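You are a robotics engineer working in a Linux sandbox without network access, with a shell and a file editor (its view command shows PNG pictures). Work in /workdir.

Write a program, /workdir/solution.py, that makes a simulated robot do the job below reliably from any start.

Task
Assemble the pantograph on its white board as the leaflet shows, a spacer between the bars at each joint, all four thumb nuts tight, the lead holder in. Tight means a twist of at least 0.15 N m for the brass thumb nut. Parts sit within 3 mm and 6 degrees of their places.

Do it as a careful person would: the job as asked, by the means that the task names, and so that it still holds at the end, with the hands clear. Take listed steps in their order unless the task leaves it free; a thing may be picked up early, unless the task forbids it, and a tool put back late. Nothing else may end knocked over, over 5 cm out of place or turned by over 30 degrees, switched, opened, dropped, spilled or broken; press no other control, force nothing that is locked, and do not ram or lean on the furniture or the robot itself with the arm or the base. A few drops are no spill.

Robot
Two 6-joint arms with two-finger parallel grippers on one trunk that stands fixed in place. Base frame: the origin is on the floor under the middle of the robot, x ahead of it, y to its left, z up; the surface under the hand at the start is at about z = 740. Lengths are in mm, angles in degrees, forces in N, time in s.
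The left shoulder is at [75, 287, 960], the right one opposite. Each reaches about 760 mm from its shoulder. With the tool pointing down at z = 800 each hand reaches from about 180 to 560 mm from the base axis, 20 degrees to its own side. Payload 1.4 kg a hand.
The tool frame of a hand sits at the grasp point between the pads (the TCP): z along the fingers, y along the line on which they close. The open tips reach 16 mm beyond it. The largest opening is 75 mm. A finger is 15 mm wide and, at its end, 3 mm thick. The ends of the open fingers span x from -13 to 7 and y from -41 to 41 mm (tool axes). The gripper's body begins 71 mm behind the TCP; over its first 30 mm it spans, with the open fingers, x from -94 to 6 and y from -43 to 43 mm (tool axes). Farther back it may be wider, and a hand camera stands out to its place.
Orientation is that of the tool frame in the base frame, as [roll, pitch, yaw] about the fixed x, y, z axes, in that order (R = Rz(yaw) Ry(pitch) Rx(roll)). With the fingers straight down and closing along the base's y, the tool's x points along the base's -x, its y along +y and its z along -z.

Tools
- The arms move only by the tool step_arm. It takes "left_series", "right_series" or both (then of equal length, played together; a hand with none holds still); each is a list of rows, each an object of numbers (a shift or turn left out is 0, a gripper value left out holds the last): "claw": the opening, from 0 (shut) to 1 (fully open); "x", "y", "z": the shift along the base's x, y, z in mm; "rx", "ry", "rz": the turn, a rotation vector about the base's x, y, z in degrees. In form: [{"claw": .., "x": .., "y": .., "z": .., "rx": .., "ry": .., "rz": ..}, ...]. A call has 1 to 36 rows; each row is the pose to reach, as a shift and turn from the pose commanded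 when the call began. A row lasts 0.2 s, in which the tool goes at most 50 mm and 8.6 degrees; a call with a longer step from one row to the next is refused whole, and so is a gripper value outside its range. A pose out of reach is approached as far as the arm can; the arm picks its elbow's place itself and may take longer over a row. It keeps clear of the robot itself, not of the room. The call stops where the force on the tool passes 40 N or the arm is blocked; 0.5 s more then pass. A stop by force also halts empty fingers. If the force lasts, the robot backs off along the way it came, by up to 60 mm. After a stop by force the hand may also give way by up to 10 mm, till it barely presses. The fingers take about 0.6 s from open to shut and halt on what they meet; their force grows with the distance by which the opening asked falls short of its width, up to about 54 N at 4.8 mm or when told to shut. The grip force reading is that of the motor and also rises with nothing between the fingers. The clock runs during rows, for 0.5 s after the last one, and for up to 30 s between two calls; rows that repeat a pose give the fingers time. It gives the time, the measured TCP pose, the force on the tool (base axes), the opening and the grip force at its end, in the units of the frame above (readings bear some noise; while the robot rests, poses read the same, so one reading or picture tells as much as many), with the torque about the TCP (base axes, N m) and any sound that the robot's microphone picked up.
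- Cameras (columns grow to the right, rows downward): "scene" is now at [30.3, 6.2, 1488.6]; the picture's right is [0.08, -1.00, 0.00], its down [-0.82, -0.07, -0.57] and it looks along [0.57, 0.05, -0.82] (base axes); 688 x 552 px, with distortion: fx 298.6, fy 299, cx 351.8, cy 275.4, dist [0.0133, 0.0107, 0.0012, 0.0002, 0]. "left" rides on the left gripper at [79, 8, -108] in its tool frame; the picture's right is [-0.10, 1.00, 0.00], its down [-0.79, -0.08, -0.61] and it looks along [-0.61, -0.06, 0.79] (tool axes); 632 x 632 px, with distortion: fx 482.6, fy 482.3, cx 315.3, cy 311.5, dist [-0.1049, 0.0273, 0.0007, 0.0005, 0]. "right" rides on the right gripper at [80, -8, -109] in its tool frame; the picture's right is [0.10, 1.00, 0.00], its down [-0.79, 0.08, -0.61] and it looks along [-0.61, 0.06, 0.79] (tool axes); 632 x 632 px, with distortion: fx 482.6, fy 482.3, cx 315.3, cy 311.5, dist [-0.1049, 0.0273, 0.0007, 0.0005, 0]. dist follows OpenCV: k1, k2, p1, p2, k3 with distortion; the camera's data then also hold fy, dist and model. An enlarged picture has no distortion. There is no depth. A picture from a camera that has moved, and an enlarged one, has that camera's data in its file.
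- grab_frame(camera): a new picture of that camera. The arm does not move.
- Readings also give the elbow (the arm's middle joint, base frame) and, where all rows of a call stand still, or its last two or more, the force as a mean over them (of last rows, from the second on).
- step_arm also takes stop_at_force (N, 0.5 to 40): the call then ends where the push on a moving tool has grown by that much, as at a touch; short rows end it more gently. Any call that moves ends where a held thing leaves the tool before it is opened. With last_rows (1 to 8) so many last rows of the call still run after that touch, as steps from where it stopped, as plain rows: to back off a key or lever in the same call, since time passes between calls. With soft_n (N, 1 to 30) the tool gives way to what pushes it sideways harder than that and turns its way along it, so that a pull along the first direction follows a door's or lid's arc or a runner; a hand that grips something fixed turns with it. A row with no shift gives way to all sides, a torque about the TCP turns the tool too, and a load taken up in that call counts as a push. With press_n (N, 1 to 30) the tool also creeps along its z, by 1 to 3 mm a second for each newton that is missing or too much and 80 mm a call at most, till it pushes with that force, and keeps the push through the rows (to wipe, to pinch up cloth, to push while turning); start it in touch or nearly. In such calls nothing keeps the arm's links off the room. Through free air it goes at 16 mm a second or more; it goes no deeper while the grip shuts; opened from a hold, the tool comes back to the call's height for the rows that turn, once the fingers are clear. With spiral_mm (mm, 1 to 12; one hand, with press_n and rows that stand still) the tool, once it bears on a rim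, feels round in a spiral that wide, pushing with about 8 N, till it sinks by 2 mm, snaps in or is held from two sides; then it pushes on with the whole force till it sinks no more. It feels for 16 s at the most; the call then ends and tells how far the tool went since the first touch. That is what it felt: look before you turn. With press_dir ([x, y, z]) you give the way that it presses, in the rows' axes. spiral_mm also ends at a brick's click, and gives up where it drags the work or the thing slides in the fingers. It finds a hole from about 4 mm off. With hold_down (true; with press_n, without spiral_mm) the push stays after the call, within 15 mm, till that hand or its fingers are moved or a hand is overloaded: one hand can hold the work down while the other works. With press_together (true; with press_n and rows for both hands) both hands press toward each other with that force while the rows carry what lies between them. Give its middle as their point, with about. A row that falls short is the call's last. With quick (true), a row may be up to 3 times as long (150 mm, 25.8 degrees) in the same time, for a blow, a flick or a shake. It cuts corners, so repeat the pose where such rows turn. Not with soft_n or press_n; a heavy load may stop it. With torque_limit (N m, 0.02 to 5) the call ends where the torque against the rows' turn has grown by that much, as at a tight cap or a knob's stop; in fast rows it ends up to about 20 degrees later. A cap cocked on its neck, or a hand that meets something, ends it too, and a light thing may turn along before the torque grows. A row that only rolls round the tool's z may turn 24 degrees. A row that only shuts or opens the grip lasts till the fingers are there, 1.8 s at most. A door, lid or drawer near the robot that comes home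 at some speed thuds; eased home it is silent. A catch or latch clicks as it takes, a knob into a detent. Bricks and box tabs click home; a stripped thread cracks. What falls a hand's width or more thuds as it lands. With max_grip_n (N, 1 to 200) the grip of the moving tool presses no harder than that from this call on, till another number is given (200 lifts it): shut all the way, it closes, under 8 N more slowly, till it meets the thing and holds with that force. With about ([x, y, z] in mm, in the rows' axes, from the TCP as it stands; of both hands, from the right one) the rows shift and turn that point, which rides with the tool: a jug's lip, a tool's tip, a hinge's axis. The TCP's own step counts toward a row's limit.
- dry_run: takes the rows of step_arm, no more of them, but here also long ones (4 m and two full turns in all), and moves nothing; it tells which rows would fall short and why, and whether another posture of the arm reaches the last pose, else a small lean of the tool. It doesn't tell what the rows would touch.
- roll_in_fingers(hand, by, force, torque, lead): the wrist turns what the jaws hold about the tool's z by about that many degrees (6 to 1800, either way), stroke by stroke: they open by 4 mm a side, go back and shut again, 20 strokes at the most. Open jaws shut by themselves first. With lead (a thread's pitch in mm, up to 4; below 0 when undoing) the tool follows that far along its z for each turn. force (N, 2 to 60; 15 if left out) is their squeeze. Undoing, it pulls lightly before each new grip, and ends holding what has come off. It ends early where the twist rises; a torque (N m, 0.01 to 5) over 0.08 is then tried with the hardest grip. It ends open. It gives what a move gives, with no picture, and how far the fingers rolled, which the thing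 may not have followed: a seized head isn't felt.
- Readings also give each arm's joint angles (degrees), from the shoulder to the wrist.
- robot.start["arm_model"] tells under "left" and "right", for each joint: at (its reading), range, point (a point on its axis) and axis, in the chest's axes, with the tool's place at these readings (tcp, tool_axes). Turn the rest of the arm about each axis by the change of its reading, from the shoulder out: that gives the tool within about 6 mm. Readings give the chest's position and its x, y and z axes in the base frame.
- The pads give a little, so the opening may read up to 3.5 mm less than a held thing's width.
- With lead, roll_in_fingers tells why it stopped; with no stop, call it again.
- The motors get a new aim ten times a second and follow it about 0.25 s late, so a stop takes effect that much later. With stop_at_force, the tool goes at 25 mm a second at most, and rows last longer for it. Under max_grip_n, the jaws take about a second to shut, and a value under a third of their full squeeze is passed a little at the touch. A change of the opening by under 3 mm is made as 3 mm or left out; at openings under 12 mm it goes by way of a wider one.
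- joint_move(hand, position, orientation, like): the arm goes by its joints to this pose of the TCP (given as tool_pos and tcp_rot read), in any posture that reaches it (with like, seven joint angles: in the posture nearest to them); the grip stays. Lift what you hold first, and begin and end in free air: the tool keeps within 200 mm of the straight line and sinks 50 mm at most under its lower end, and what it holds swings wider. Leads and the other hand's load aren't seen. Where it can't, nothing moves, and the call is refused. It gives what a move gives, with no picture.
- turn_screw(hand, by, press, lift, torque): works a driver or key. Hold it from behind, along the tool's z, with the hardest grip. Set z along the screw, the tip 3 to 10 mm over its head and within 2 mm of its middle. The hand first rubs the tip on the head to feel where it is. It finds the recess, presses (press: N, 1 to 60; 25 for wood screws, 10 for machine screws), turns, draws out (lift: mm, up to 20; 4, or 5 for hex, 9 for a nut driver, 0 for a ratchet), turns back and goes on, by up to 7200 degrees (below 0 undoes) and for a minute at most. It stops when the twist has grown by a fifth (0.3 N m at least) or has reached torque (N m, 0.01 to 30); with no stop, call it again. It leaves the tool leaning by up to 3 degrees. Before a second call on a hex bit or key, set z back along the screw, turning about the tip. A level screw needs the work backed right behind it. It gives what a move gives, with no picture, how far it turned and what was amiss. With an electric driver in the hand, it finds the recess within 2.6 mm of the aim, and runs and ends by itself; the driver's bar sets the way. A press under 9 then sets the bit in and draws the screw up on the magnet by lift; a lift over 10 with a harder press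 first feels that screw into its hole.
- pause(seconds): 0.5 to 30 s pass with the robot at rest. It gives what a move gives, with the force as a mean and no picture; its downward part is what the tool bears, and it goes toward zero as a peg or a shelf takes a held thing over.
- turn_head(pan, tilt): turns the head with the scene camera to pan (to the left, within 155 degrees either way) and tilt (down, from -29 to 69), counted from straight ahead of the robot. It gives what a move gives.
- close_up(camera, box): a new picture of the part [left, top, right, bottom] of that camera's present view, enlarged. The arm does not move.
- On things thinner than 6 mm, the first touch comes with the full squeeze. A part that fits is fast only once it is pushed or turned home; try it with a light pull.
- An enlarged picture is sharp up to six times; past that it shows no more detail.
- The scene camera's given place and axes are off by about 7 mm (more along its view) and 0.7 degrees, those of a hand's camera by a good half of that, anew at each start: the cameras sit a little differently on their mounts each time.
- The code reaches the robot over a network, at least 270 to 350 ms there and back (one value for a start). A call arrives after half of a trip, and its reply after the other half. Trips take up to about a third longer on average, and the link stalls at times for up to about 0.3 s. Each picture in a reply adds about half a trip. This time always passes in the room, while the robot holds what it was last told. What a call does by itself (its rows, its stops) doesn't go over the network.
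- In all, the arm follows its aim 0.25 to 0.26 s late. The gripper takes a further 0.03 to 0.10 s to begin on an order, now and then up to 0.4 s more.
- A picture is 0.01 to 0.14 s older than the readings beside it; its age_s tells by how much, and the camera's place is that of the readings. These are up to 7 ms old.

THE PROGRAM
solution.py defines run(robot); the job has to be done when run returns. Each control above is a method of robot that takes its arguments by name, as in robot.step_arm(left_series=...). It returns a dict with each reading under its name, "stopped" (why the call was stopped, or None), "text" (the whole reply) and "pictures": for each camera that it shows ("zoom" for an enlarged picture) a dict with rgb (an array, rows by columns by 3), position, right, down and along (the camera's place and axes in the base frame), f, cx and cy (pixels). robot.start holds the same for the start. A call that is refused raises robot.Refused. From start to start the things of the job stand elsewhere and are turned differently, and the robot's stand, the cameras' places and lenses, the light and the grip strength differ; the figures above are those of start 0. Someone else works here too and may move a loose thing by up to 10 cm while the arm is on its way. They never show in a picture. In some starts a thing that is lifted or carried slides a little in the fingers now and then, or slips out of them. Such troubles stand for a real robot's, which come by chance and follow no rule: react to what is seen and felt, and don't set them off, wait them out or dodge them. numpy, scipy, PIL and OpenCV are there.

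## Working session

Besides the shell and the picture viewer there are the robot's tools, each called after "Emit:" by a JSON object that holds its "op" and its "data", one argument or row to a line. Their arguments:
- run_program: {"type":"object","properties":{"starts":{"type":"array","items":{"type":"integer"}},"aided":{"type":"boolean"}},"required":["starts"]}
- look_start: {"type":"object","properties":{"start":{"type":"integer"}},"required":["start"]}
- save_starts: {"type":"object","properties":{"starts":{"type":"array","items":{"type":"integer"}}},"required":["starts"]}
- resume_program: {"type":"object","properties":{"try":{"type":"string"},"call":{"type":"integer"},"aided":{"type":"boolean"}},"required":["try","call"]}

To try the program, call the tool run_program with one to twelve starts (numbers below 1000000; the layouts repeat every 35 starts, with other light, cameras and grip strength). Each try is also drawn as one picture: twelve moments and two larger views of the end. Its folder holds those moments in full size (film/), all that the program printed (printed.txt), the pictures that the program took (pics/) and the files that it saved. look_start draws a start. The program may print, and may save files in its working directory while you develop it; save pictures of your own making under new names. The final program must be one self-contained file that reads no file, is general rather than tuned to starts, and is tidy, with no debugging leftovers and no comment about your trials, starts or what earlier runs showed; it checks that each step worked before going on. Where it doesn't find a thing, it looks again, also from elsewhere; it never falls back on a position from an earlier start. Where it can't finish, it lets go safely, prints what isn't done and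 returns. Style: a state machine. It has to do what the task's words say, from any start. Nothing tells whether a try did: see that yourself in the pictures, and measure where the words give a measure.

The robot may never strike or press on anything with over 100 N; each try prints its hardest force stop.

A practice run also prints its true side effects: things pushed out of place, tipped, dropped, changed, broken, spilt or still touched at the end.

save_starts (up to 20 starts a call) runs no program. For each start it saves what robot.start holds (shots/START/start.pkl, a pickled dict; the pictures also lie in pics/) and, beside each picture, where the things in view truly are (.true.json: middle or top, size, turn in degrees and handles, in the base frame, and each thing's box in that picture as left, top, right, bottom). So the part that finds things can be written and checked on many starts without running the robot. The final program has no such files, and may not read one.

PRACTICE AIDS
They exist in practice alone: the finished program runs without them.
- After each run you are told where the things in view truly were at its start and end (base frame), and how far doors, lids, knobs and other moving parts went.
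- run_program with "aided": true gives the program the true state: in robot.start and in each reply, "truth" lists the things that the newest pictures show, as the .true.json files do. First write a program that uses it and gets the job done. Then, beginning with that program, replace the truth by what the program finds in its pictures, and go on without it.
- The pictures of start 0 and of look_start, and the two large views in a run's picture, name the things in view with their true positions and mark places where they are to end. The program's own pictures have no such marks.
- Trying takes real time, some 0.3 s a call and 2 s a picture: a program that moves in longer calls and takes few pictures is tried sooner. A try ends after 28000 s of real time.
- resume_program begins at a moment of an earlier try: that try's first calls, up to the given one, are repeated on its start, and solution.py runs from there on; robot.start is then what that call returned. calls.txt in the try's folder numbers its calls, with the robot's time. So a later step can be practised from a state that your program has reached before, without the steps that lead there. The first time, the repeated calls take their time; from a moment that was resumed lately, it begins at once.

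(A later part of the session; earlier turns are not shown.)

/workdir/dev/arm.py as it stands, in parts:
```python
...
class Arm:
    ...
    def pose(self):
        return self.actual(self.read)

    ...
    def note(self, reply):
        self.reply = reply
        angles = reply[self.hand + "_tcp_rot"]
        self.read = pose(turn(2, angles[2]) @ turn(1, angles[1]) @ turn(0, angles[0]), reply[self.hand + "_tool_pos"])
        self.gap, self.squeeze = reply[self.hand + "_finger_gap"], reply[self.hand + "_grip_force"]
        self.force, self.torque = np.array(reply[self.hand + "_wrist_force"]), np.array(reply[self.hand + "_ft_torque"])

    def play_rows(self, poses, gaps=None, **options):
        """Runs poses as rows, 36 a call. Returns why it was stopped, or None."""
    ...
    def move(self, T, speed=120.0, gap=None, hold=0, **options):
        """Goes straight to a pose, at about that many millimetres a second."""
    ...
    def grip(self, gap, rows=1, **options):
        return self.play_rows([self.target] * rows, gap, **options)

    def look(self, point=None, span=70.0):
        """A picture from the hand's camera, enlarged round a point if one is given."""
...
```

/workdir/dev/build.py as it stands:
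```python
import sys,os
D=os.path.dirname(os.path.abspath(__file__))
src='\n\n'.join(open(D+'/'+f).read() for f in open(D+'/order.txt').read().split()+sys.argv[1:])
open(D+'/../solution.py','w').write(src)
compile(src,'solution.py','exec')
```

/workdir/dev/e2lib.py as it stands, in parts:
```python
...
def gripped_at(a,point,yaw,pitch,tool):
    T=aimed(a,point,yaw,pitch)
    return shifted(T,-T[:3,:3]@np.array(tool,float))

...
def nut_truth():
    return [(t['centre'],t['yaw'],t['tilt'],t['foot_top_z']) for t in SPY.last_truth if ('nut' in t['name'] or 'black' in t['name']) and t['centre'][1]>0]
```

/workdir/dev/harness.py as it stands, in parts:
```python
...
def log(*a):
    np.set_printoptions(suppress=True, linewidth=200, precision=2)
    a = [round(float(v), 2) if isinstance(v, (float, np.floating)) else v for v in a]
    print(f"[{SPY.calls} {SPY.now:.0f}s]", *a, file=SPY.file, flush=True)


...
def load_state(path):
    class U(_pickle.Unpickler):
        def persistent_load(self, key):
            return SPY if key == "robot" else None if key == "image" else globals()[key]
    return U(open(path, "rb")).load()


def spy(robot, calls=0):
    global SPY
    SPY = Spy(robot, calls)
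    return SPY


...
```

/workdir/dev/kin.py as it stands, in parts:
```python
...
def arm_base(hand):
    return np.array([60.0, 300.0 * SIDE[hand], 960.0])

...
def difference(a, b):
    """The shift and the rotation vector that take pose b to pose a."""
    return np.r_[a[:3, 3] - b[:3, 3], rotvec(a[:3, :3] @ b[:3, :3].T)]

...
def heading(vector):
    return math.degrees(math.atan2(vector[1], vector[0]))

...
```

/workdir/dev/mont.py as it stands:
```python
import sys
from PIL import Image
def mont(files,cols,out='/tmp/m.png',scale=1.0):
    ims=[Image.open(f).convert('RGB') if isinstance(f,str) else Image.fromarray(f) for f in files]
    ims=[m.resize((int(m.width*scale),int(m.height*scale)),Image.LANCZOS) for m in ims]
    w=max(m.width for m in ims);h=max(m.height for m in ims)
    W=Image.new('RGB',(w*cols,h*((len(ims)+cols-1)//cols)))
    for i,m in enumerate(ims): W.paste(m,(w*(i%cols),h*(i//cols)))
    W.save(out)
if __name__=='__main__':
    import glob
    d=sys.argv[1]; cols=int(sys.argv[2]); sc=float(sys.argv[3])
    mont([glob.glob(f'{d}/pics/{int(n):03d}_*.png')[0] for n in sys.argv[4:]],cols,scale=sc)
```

View /tmp/m.png

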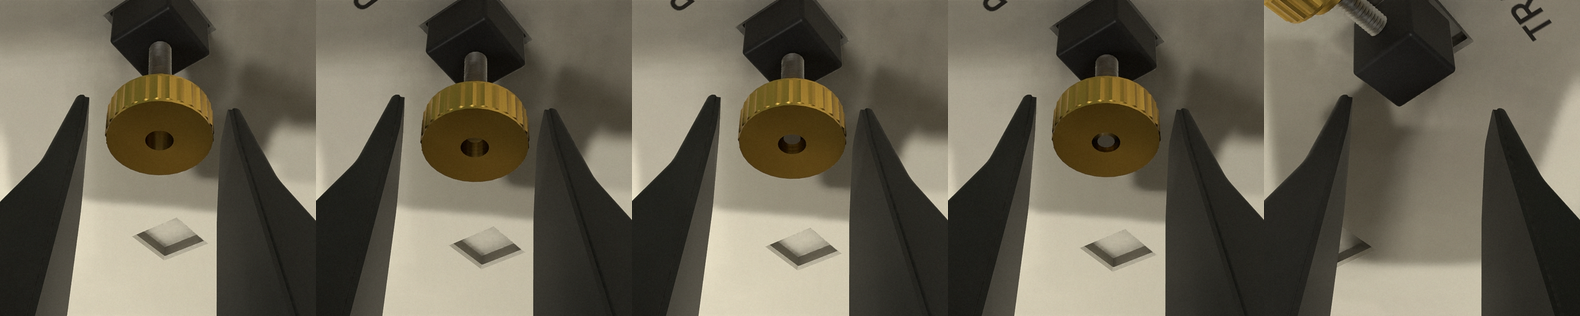

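```bash
cd /workdir/dev; cat > e9.py <<'E'
def run(robot):
    robot=spy(robot,188)
    arms,B,goal,H,T,tip=load_state('/workdir/runs/019_start31/state_0197_turned.pkl')
    a=arms['right']
    a.note(robot.pause(seconds=1)); a.aim=a.read.copy()
    z=784.3
    def at(angle,pitch=12,dz=0):
        return gripped_at(a,[tip[0],tip[1],z+8.5+dz],angle,pitch,(0.5,0,11))
    def ang(): return heading(-a.pose[:3,0])-heading(tip-arm_base('right'))
    def brief(tag): log(tag,'ang',ang(),'lagrot',difference(a.read,a.aim)[5],'T',a.torque,'F',a.force,a.squeeze)
    def sweep(a0,a1,step,pitch=12,dz=0,**k):
        n=max(1,int(round(abs(a1-a0)/step)))
        return a.play_rows([at(a0+(a1-a0)*i/n,pitch,dz) for i in range(1,n+1)],**k)
    sweep(-95,95,20,gaps=34,quick=True); a.play_rows([at(95)]*2); a.grip(0,1,max_grip_n=30)
    sweep(95,-45,8); brief('fast'); now=-45
    while now>-110:
        sweep(now,now-4,4); now-=4; brief('in')
        if a.torque[2]>0.26: break
    a.look(a.pose[:3,3],70); log(nut_truth())
    a.grip(34,1); brief('open'); a.look(a.pose[:3,3],70); log(nut_truth())
    sweep(now,-20,8); now=-20; a.grip(0,1); brief('regrip')
    for k in range(9):
        sweep(now,now+3,3); now+=3; brief('undo')
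    sweep(now,now+40,8); now+=40; brief('undone')
    why=sweep(now,now-80,4,torque_limit=0.12); brief('limit .12'); now=ang()
    a.grip(34,1); a.look(a.pose[:3,3],70); log(nut_truth())
    a.move(at(-20,12)); a.move(at(-20,42),hold=2); a.grip(0,1); brief('regrip 42'); now=-20
    sweep(now,now+60,6,42); now+=60; brief('undone')
    sweep(now,now-30,6,42); now-=30; brief('free')
    why=sweep(now,now-60,4,42,torque_limit=0.12); brief('limit .12'); now=ang()
    for k in range(4):
        sweep(now,now-3,3,42); now-=3; brief('more')
        if a.torque[2]>0.3: break
    a.grip(34,1); a.look(a.pose[:3,3],70); log(nut_truth())
E
python3 build.py harness.py e2lib.py e9.py; cd ..
```

```text
(no output)
```

Emit:
{"op": "resume_program", "data": {
  "try": "019_start31",
  "call": 188,
  "aided": true
}}

```text
start 31: the program ran to its end; ended at 457 s after 51 calls; force stops 0; side effects: none; picture: runs/020_start31/film.png
truly, at the start (base frame, mm): pantograph board middle [428.0, 90.0, 763.0], turned -88.0 degrees; long brown bar middle [403.0, 375.0, 764.0], turned 0.0 degrees; short pale bar middle [403.0, 435.0, 764.0], turned 0.0 degrees; long blue bar middle [403.0, 493.0, 764.0], turned 0.0 degrees; short pale bar middle [403.0, 317.0, 764.0], turned 0.0 degrees; black pivot middle [257.0, -288.0, 772.0], turned 164.0 degrees; white spacer middle [378.0, -125.0, 759.0], turned -90.0 degrees; black pivot middle [414.0, -168.0, 772.0], turned 128.0 degrees; white spacer middle [378.0, -180.0, 759.0], turned -90.0 degrees; black pivot middle [483.0, -102.0, 772.0], turned 136.0 degrees; white spacer middle [378.0, -235.0, 759.0], turned -90.0 degrees; red tracer pivot middle [513.0, -197.0, 772.0], turned 107.0 degrees; white spacer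 middle [378.0, -290.0, 759.0], turned -90.0 degrees; green pencil socket middle [541.0, -270.0, 769.0], turned -135.0 degrees; orange lead holder middle [521.0, -235.0, 803.0], turned -90.0 degrees; brass thumb nut middle [298.0, -125.0, 755.0], turned -90.0 degrees
truly, at the end (base frame, mm): pantograph board middle [428.0, 90.0, 763.0], turned -88.0 degrees; long brown bar middle [403.0, 375.0, 764.0], turned 0.0 degrees; short pale bar middle [403.0, 435.0, 764.0], turned 0.0 degrees; long blue bar middle [403.0, 493.0, 764.0], turned 0.0 degrees; short pale bar middle [403.0, 317.0, 764.0], turned 0.0 degrees; black pivot middle [345.0, 87.0, 773.0], turned -179.0 degrees; black pivot middle [483.0, -102.0, 772.0], turned 136.0 degrees; red tracer pivot middle [513.0, -197.0, 772.0], turned 107.0 degrees; green pencil socket middle [541.0, -270.0, 769.0], turned -135.0 degrees; orange lead holder middle [521.0, -235.0, 803.0], turned -90.0 degrees; brass thumb nut middle [345.0, 87.0, 790.0], turned -76.0 degrees; pivot board middle [403.0, -215.0, 765.0], turned -90.0 degrees; bar board middle [403.0, 405.0, 750.0], turned -90.0 degrees; pantograph leaflet middle [685.0, 71.0, 873.0], turned -89.0 degrees
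```

```bash
cd /workdir; d=$(ls -d runs/* | tail -1); echo $d; cat $d/log.txt | cut -c1-260; tail -1 $d/calls.txt
```

```text
runs/020_start31
[193 390s] fast ang -44.27 lagrot 0.61 T [ 0.   -0.05  0.04] F [2.4 0.6 0.9] 26.2
[194 391s] in ang -48.46 lagrot 0.46 T [ 0.03 -0.04  0.07] F [-2.3 -4.1 -0.5] 26.1
[195 392s] in ang -52.65 lagrot 0.23 T [-0.01 -0.02  0.03] F [-0.8 -2.3 -0.4] 26.9
[196 393s] in ang -56.53 lagrot 0.41 T [-0.03 -0.04  0.02] F [-1.1 -2.4  0.7] 26.4
[197 394s] in ang -60.52 lagrot 0.43 T [ 0.   -0.04  0.03] F [-2.3 -4.5 -0.4] 26.2
[198 395s] in ang -64.72 lagrot 0.22 T [-0.03 -0.01  0.04] F [ 1.3 -0.9  0. ] 26.9
[199 396s] in ang -68.61 lagrot 0.36 T [-0.02 -0.03  0.06] F [ 0.1 -1.8  0.6] 25.9
[200 398s] in ang -72.5 lagrot 0.46 T [-0.02  0.    0.05] F [ 1.2 -0.6  1.3] 26.3
[201 399s] in ang -76.8 lagrot 0.2 T [-0.07  0.01  0.06] F [2.5 1.  1.1] 26.0
[202 400s] in ang -80.43 lagrot 0.54 T [ 0.   -0.01  0.02] F [-0.8 -3.1  0.4] 26.2
[203 401s] in ang -84.34 lagrot 0.65 T [-0.01 -0.04  0.11] F [-1.4 -2.8 -0.2] 25.9
[204 402s] in ang -88.34 lagrot 0.64 T [ 0.   -0.07  0.15] F [-2.3 -4.6 -0.2] 26.1
[205 403s] in ang -92.26 lagrot 0.73 T [-0.04  0.    0.15] F [2.  1.4 0.5] 26.5
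[206 404s] in ang -95.98 lagrot 1.02 T [-0.02  0.03  0.21] F [ 3.8  4.2 -0.3] 25.9
[207 405s] in ang -99.81 lagrot 1.14 T [ 0.01 -0.05  0.23] F [-0.9 -1.9  0.1] 26.0
[208 406s] in ang -103.73 lagrot 1.25 T [ 0.01 -0.05  0.23] F [-1.3 -2.5 -0.2] 26.2
[209 408s] in ang -107.57 lagrot 1.42 T [ 0.05 -0.02  0.28] F [-2.9 -5.2 -0.5] 26.2
[210 408s] [([344.0, 87.0, 774.0], 179.0, 2, [750.0, 798.0]), ([344.0, 87.0, 791.0], -78.0, 2, [784.0, 798.0])]
[211 409s] open ang -108.68 lagrot 0.36 T [-0.01 -0.05 -0.02] F [-0.1 -1.1 -0.1] 0.0
[212 409s] [([345.0, 87.0, 773.0], -179.0, 0, [750.0, 797.0]), ([345.0, 87.0, 790.0], -76.0, 0, [784.0, 797.0])]
[214 417s] regrip ang -20.1 lagrot -0.1 T [-0.02 -0.03 -0.02] F [1.1 2.  0.2] 26.3
[215 418s] undo ang -17.52 lagrot -0.57 T [-0.02  0.01 -0.07] F [2.2 2.  0.2] 26.0
[216 419s] undo ang -15.44 lagrot -1.51 T [ 0.    0.02 -0.22] F [ 1.4  3.  -0.3] 26.8
[217 420s] undo ang -12.57 lagrot -1.61 T [ 0.01 -0.04 -0.2 ] F [-2.4 -3.5  0.4] 25.7
[218 421s] undo ang -9.59 lagrot -1.6 T [-0.07  0.01 -0.23] F [1.2 0.9 0.6] 26.5
[219 422s] undo ang -6.62 lagrot -1.59 T [-0.03 -0.04 -0.27] F [1.1 2.  0.3] 26.1
[220 423s] undo ang -3.26 lagrot -1.27 T [-0.01 -0.02 -0.2 ] F [-2.8 -4.3 -0.7] 26.1
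[221 424s] undo ang -0.09 lagrot -1.14 T [-0.01 -0.09 -0.2 ] F [-2.3 -5.  -0.6] 25.9
[222 426s] undo ang 2.68 lagrot -1.34 T [ 0.03 -0.04 -0.15] F [-1.5 -0.4 -0.6] 25.9
[223 427s] undo ang 6.44 lagrot -0.64 T [-0.08  0.   -0.12] F [3.2 3.8 0.8] 25.6
[224 430s] undone ang 46.76 lagrot -0.31 T [ 0.01  0.01 -0.08] F [2.2 4.9 0.1] 26.1
[225 434s] TEXT step_arm ['stopped in row 14 (right hand): the torque grew by the amount asked; the commanded pose is now the measured one']
[225 434s] limit .12 ang -5.24 lagrot 0.0 T [-0.04  0.03 -0.02] F [0.3 2.3 0. ] 26.0
[227 436s] [([345.0, 87.0, 773.0], -179.0, 0, [750.0, 797.0]), ([345.0, 87.0, 790.0], -64.0, 0, [784.0, 797.0])]
[230 442s] regrip 42 ang -20.22 lagrot -0.02 T [ 0.02 -0.02  0.  ] F [-0.4 -0.3 -0.8] 25.7
[231 444s] undone ang 39.5 lagrot -0.3 T [-0.01 -0.05 -0.05] F [-3.2 -2.1 -0.2] 32.1
[232 446s] free ang 10.33 lagrot 0.36 T [-0.04 -0.02  0.07] F [ 1.4  1.7 -0.2] 32.0
[233 450s] TEXT step_arm ['stopped in row 10 (right hand): the torque grew by the amount asked; the commanded pose is now the measured one']
[233 450s] limit .12 ang -25.16 lagrot 0.0 T [-0.05 -0.02  0.04] F [0.3 0.4 0. ] 32.1
[234 451s] more ang -27.28 lagrot 0.67 T [0.02 0.   0.18] F [-1.3 -2.3  0.6] 31.8
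[235 452s] more ang -30.09 lagrot 0.88 T [0.11 0.09 0.19] F [-2.  -4.5  2.9] 31.8
[236 454s] more ang -33.17 lagrot 0.85 T [-0.09  0.08  0.23] F [0.3 0.3 1.4] 32.2
[237 455s] more ang -36.09 lagrot 1.09 T [0.03 0.   0.33] F [ 0.9 -0.8  0.3] 31.6
[239 456s] [([345.0, 87.0, 773.0], -179.0, 0, [750.0, 797.0]), ([345.0, 87.0, 790.0], -76.0, 0, [784.0, 797.0])]
239 456.3 s close_up
```

```bash
cd /workdir/dev
python3 mont.py ../runs/006_start10 4 0.62 26 27 33 39 45 51 57 63
```

```text
(no output)
```

View /tmp/m.png

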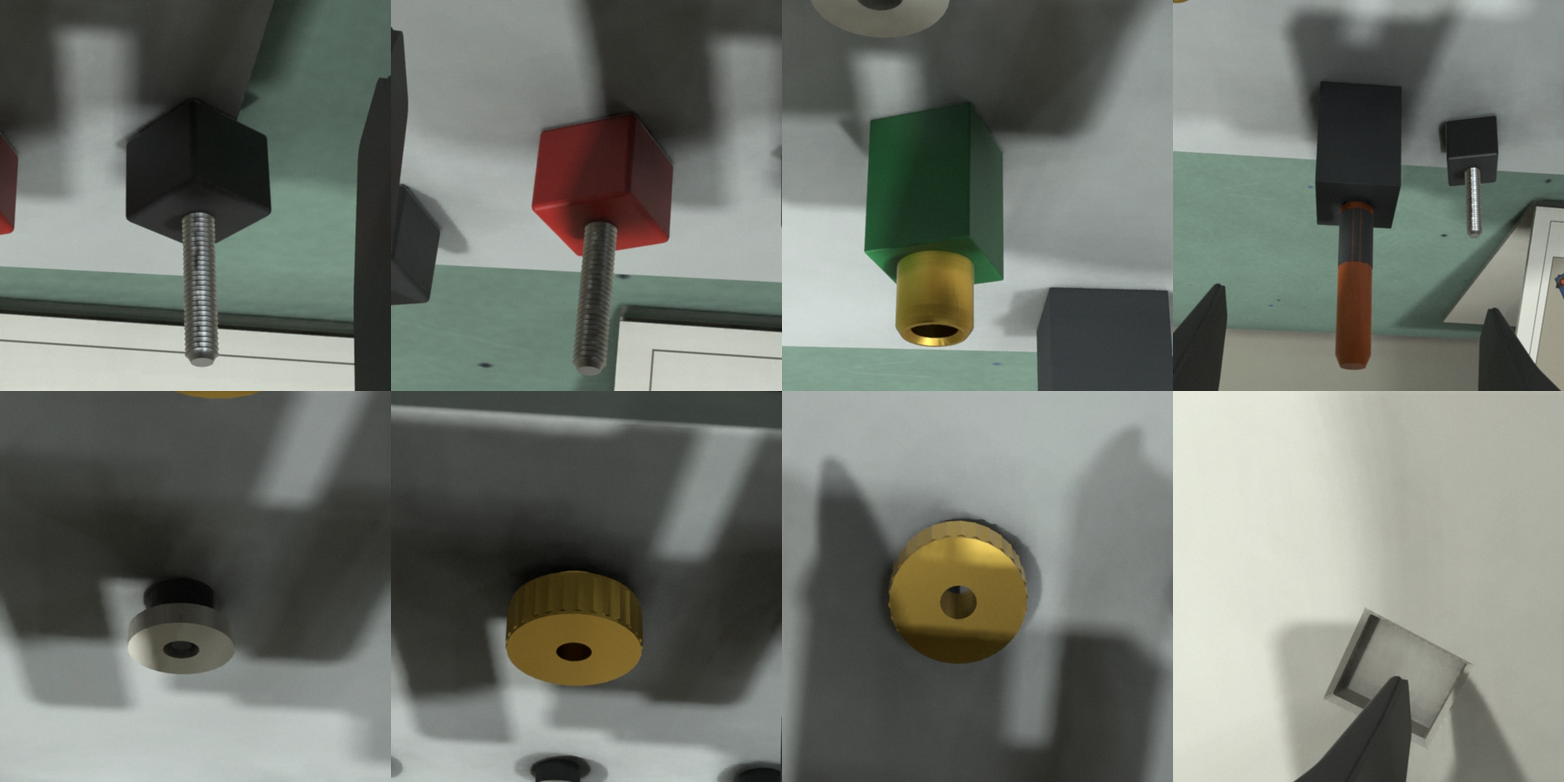

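```bash
cd /workdir; ls dev; wc -l dev/*.py; cat dev/kin.py dev/vis.py dev/shapes.py
```

```text
a1.py
a2.py
a3.py
a4.py
arm.py
build.py
cal_007_start10.pkl
cal_007_start3.pkl
devlib.py
e1.py
e2.py
e2lib.py
e3.py
e4.py
e5.py
e6.py
e7.py
e8.py
e9.py
exp.py
fit.py
harness.py
kin.py
mont.py
order.txt
ov.py
parts.py
shapes.py
vis.py
   33 dev/a1.py
   37 dev/a2.py
   24 dev/a3.py
   31 dev/a4.py
  168 dev/arm.py
    5 dev/build.py
   19 dev/devlib.py
   15 dev/e1.py
   74 dev/e2.py
  124 dev/e2lib.py
   29 dev/e3.py
   57 dev/e4.py
   32 dev/e5.py
   17 dev/e6.py
   36 dev/e7.py
   26 dev/e8.py
   34 dev/e9.py
   37 dev/exp.py
  123 dev/fit.py
   77 dev/harness.py
  112 dev/kin.py
   13 dev/mont.py
    9 dev/ov.py
   47 dev/parts.py
   98 dev/shapes.py
   64 dev/vis.py
 1341 total
import functools
import itertools
import math
from dataclasses import dataclass
import numpy as np
import cv2
from scipy.optimize import least_squares
from scipy.spatial import ConvexHull
from scipy.spatial.transform import Rotation

EX, EY, EZ = np.eye(3)
CONVEX, CONCAVE, ROD_LEFT, ROD_RIGHT = range(4)
SIDE = {"left": 1.0, "right": -1.0}
JOINT_LOW = np.array([-148.0, -88.0, 2.0, -88.0, 2.0, -118.0])
JOINT_HIGH = np.array([173.0, 118.0, 175.0, 88.0, 178.0, 118.0])
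UPPER_ARM, FOREARM, FOREARM_BEND, WRIST_LINK = 264.0, 252.24, 13.76, 74.0
WRIST_IN_TOOL = np.array([-44.0, 0.0, -166.3])

def unit(v):
    return np.asarray(v, float) / (np.linalg.norm(v) + 1e-12)

def rot(vector):
    return cv2.Rodrigues(np.radians(np.asarray(vector, float)))[0]

def rotvec(R):
    return np.degrees(cv2.Rodrigues(np.ascontiguousarray(R))[0][:, 0])

def pose(R=None, p=(0, 0, 0)):
    T = np.eye(4)
    if R is not None:
        T[:3, :3] = R
    T[:3, 3] = p
    return T

def inv(T):
    return pose(T[:3, :3].T, -T[:3, :3].T @ T[:3, 3])

def apply(T, points):
    return np.asarray(points, float) @ T[:3, :3].T + T[:3, 3]

def tool_rot(yaw, pitch=0.0):
    return turn(2, yaw) @ turn(1, 180 - pitch)

def arm_base(hand):
    return np.array([60.0, 300.0 * SIDE[hand], 960.0])

def turn(axis, angle):
    """The rotation about a coordinate axis (0, 1 or 2)."""
    c, s = math.cos(math.radians(angle)), math.sin(math.radians(angle))
    R = np.eye(3)
    i, j = (axis + 1) % 3, (axis + 2) % 3
    R[i, i], R[i, j], R[j, i], R[j, j] = c, -s, s, c
    return R

def forward(hand, q):
    """The tool pose for six joint angles."""
    s = SIDE[hand]
    a, b, c = math.radians(q[1]), math.radians(q[1] + q[2] - FOREARM_BEND), math.radians(q[1] + q[2] + q[3])
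    wrist = [20 + UPPER_ARM * math.sin(a) + FOREARM * math.sin(b) + WRIST_LINK * math.sin(c), 0.0,
             UPPER_ARM * math.cos(a) + FOREARM * math.cos(b) + WRIST_LINK * math.cos(c)]
    heading = turn(2, -s * q[0])
    R = heading @ turn(1, q[1] + q[2] + q[3]) @ turn(0, -s * (q[4] - 90)) @ turn(2, -s * q[5])
    return pose(R, arm_base(hand) + heading @ wrist - R @ WRIST_IN_TOOL)

def gravity_loads(hand, q):
    """Rough torques (N m) that the arm's own weight puts on its joints."""
    s = SIDE[hand]
    link = turn(1, q[1] + q[2] + q[3])
    grip = link @ turn(0, -s * (q[4] - 90)) @ [0.0, 0.0, 76.0]
    wrist = 0.0108 * WRIST_LINK * link[0, 2] + 0.0069 * grip[0]
    elbow = wrist + 0.0196 * FOREARM * math.sin(math.radians(q[1] + q[2] - FOREARM_BEND))
    shoulder = elbow + 0.030 * UPPER_ARM * math.sin(math.radians(q[1]))
    return np.array([0.0, shoulder, elbow, wrist, 0.0069 * s * grip[1] * link[0, 0], 0.0])

def inverse(hand, T):
    s = SIDE[hand]
    R = T[:3, :3]
    w = apply(T, WRIST_IN_TOOL) - arm_base(hand)
    az = math.atan2(w[1], w[0])
    c, n = math.cos(az), math.sin(az)
    M = np.array([[c, n, 0], [-n, c, 0], [0, 0, 1]]) @ R
    lean = math.atan2(M[0, 2], M[2, 2]) % (2 * math.pi)
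    swing = math.asin(max(-1, min(1, -M[1, 2])))
    roll = math.atan2(M[1, 0], M[1, 1])
    r = math.hypot(w[0], w[1]) - 20 - WRIST_LINK * math.sin(lean)
    z = w[2] - WRIST_LINK * math.cos(lean)
    d = math.hypot(r, z)
    spare = UPPER_ARM + FOREARM - d
    d = min(d, UPPER_ARM + FOREARM - 1e-6)
    bend = math.acos(max(-1,(d * d - UPPER_ARM ** 2 - FOREARM ** 2) / (2 * UPPER_ARM * FOREARM)))
    q1 = math.atan2(r, z) - math.atan2(FOREARM * math.sin(bend), UPPER_ARM + FOREARM * math.cos(bend))
    q = np.degrees([-s * az, q1, bend, lean - q1 - bend, -s * swing, -s * roll])
    return q + [0, 0, FOREARM_BEND, -FOREARM_BEND, 90, 0], spare

def shifted(T, shift):
    return pose(T[:3, :3], T[:3, 3] + shift)

def difference(a, b):
    """The shift and the rotation vector that take pose b to pose a."""
    return np.r_[a[:3, 3] - b[:3, 3], rotvec(a[:3, :3] @ b[:3, :3].T)]

def displaced(T, change):
    return pose(rot(change[3:]) @ T[:3, :3], T[:3, 3] + change[:3])

def flat(x, y, z, yaw=0.0):
    return pose(turn(2, yaw), (x, y, z))

def heading(vector):
    return math.degrees(math.atan2(vector[1], vector[0]))

def tilt(T):
    return math.degrees(math.acos(np.clip(T[2, 2], -1, 1)))
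class View:
    """One picture with its lens and the pose of its camera."""

    def __init__(self, picture, camera=None):
        self.rgb = np.asarray(picture["rgb"])
        self.focal = np.array([picture["f"], picture.get("fy", picture["f"])], float)
        self.centre = np.array([picture["cx"], picture["cy"]], float)
        self.dist = np.asarray(picture.get("dist", np.zeros(5)), float)
        axes = np.column_stack([picture["right"], picture["down"], picture["along"]])
        u, _, v = np.linalg.svd(axes)
        self.told = pose(u @ v, picture["position"])
        self.camera = self.told if camera is None else camera
        self.size = np.array(self.rgb.shape[1::-1])
        self._tone, self._tensors = None, {}

    def project(self, points):
        p = apply(inv(self.camera), points)
        xy = p[..., :2] / np.maximum(p[..., 2:], 1.0)
        x, y = xy[..., 0], xy[..., 1]
        r2 = np.minimum(x * x + y * y, 2.5)
        k1, k2, p1, p2, _ = self.dist
        gain = 1 + k1 * r2 + k2 * r2 * r2
        bent = np.stack([x * gain + 2 * p1 * x * y + p2 * (r2 + 2 * x * x),
                         y * gain + p1 * (r2 + 2 * y * y) + 2 * p2 * x * y], -1)
        return bent * self.focal + self.centre

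    def rays(self, pixels):
        matrix = np.array([[self.focal[0], 0, self.centre[0]], [0, self.focal[1], self.centre[1]], [0, 0, 1]])
        xy = cv2.undistortPoints(np.asarray(pixels, float).reshape(-1, 1, 2), matrix, self.dist)[:, 0]
        return np.c_[xy, np.ones(len(xy))] @ self.camera[:3, :3].T

    def on_plane(self, pixels, z):
        rays, eye = self.rays(pixels), self.camera[:3, 3]
        return eye + rays * ((z - eye[2]) / rays[:, 2])[:, None]

    def scale(self, point):
        """Pixels to the millimetre at a point."""
        return self.focal[0] / max(apply(inv(self.camera), point)[2], 20.0)

    def inside(self, pixels, border=3):
        return np.all((pixels > border) & (pixels < self.size - 1 - border), axis=-1)

    @property
    def tone(self):
        if self._tone is None:
            self._tone = np.log(cv2.GaussianBlur(self.rgb.astype(np.float32), (0, 0), 0.6) + 40.0)
        return self._tone

    def tensor(self, blur):
        """Products of the colour gradients, scaled so that a step reads about its height."""
        if blur not in self._tensors:
            soft = cv2.GaussianBlur(self.tone, (0, 0), blur)
            gain = 2.5 * math.hypot(blur, 1.0) / 8
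            gx, gy = cv2.Sobel(soft, cv2.CV_32F, 1, 0) * gain, cv2.Sobel(soft, cv2.CV_32F, 0, 1) * gain
            self._tensors[blur] = np.dstack([(gx * gx).mean(2), (gx * gy).mean(2), (gy * gy).mean(2)])
        return self._tensors[blur]


def sample(image, pixels):
    flat = np.asarray(pixels, np.float32).reshape(-1, 2)
    pad = -len(flat) % 1024
    grid = np.r_[flat, np.zeros((pad, 2), np.float32)].reshape(-1, 1024, 2)
    out = cv2.remap(image, grid[..., 0], grid[..., 1], cv2.INTER_LINEAR, borderMode=cv2.BORDER_REPLICATE)
    return out.reshape(len(flat) + pad, -1)[:len(flat)].reshape(pixels.shape[:-1] + (-1,))
class Shape:
    """A rigid thing as convex solids (for hiding and touching) and sampled edges (for fitting)."""

    STEP = 0.5

    def __init__(self):
        self.solids = []
        self.edges = np.zeros((0, 14))

    def _add(self, points, tangents, first, second, radius, mode):
        columns = [np.broadcast_to(c, points.shape) for c in (points, tangents, first, second)]
        extra = np.broadcast_to([radius, mode], (len(points), 2))
        self.edges = np.r_[self.edges, np.hstack(columns + [extra])]
        return self

    def line(self, a, b, first=(0, 0, 1), second=(0, 0, 0), radius=0.0, mode=CONVEX):
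        a, b = np.asarray(a, float), np.asarray(b, float)
        count = max(1, int(np.linalg.norm(b - a) / self.STEP))
        points = a + np.outer((np.arange(count) + 0.5) / count, b - a)
        return self._add(points, unit(b - a), first, second, radius, mode)

    def ring(self, radius, z, up=1.0, out=1.0, mode=CONVEX, at=(0, 0)):
        angles = np.linspace(0, 2 * np.pi, int(2 * np.pi * radius / self.STEP), endpoint=False)
        radial = np.c_[np.cos(angles), np.sin(angles), 0 * angles]
        return self._add(radial * radius + [at[0], at[1], z], np.cross(EZ, radial), EZ * up, radial * out, 0.0, mode)

    def rod(self, radius, low, high, at=(0, 0)):
        for mode in (ROD_LEFT, ROD_RIGHT):
            self.line([*at, low], [*at, high], (0, 0, 0), (0, 0, 0), radius, mode)
        return self

    def hull(self, points):
        points = np.asarray(points, float)
        planes = np.unique(np.round(ConvexHull(points).equations, 5), axis=0)
        centre = (points.min(0) + points.max(0)) / 2
        self.solids.append((planes, centre, np.linalg.norm(points - centre, axis=1).max(), points))
        return self

    def block(self, low, high):
        return self.hull(list(itertools.product(*zip(low, high))))

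    def drum(self, radius, low, high, at=(0, 0)):
        angles = np.radians(np.arange(0, 360, 22.5))
        return self.hull([[at[0] + radius * math.cos(a), at[1] + radius * math.sin(a), z]
                          for a in angles for z in (low, high)])

    def box(self, low, high, radius=0.0, foot=True):
        """A block with its twelve edges, rounded by radius; those of its foot may be left out."""
        inner = np.array([low, high], float) + [[radius], [-radius]]
        for k in range(3):
            i, j = (k + 1) % 3, (k + 2) % 3
            for si, sj in itertools.product((0, 1), (0, 1)):
                ends = inner.copy()
                ends[:, i], ends[:, j] = inner[si, i], inner[sj, j]
                if foot or ends[1, 2] > inner[0, 2]:
                    self.line(*ends, np.eye(3)[i] * (2 * si - 1), np.eye(3)[j] * (2 * sj - 1), radius)
        return self.block(low, high)

    def outline(self, eye, stride=1):
        """The edge points and tangents that face an eye, and which way is out on the silhouette."""
        e = self.edges[stride // 2::stride]
        point, tangent, first, second, radius, mode = e[:, :3], e[:, 3:6], e[:, 6:9], e[:, 9:12], e[:, 12:13], e[:, 13]
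        ray = eye - point
        ray /= np.linalg.norm(ray, axis=1, keepdims=True)
        facing = np.c_[(first * ray).sum(1), (second * ray).sum(1)]
        seen = facing > 0.02
        is_rod = mode >= ROD_LEFT
        keep = np.where(mode == CONCAVE, (facing > 0.12).all(1), seen.any(1) | is_rod)
        across = np.cross(tangent, ray)
        length = np.linalg.norm(across, axis=1, keepdims=True)
        across /= length + 1e-9
        sign = np.where(is_rod, np.where(mode == ROD_LEFT, 1.0, -1.0), np.sign((across * (first + second)).sum(1)))
        crease = seen.all(1)
        out = np.where(crease[:, None], (first + second) * 0.7071, across * sign[:, None])
        keep &= length[:, 0] > 0.2
        rim = (~crease & (np.abs(second).sum(1) > 0) | is_rod)[:, None]
        return (point + radius * out)[keep], tangent[keep], (out * rim)[keep]


def hidden(points, eye, things, margin=-0.35):
    """Which points lie behind one of the things, as seen from the eye."""
    result = np.zeros(len(points), bool)
    for shape, T, *grow in things:
        to_local = inv(T)
        start, rays = apply(to_local, eye), (points - eye) @ T[:3, :3]
        length2 = (rays * rays).sum(1)
        extra = grow[0] if grow else margin
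        for planes, centre, radius, _ in shape.solids:
            share = np.clip(rays @ (centre - start) / length2, 0, 1)
            near = ((start + rays * share[:, None] - centre) ** 2).sum(1) < (radius + abs(extra)) ** 2
            index = np.flatnonzero(near & ~result)
            if len(index):
                slope = rays[index] @ planes[:, :3].T
                cut = (extra - planes[:, :3] @ start - planes[:, 3]) / np.where(np.abs(slope) < 1e-9, 1e-9, slope)
                enter = np.where(slope <= -1e-9, cut, 0).max(1)
                leave = np.where(slope > -1e-9, cut, 1).min(1)
                result[index] = np.maximum(enter, 0) < np.minimum(leave, 1)
    return result
```

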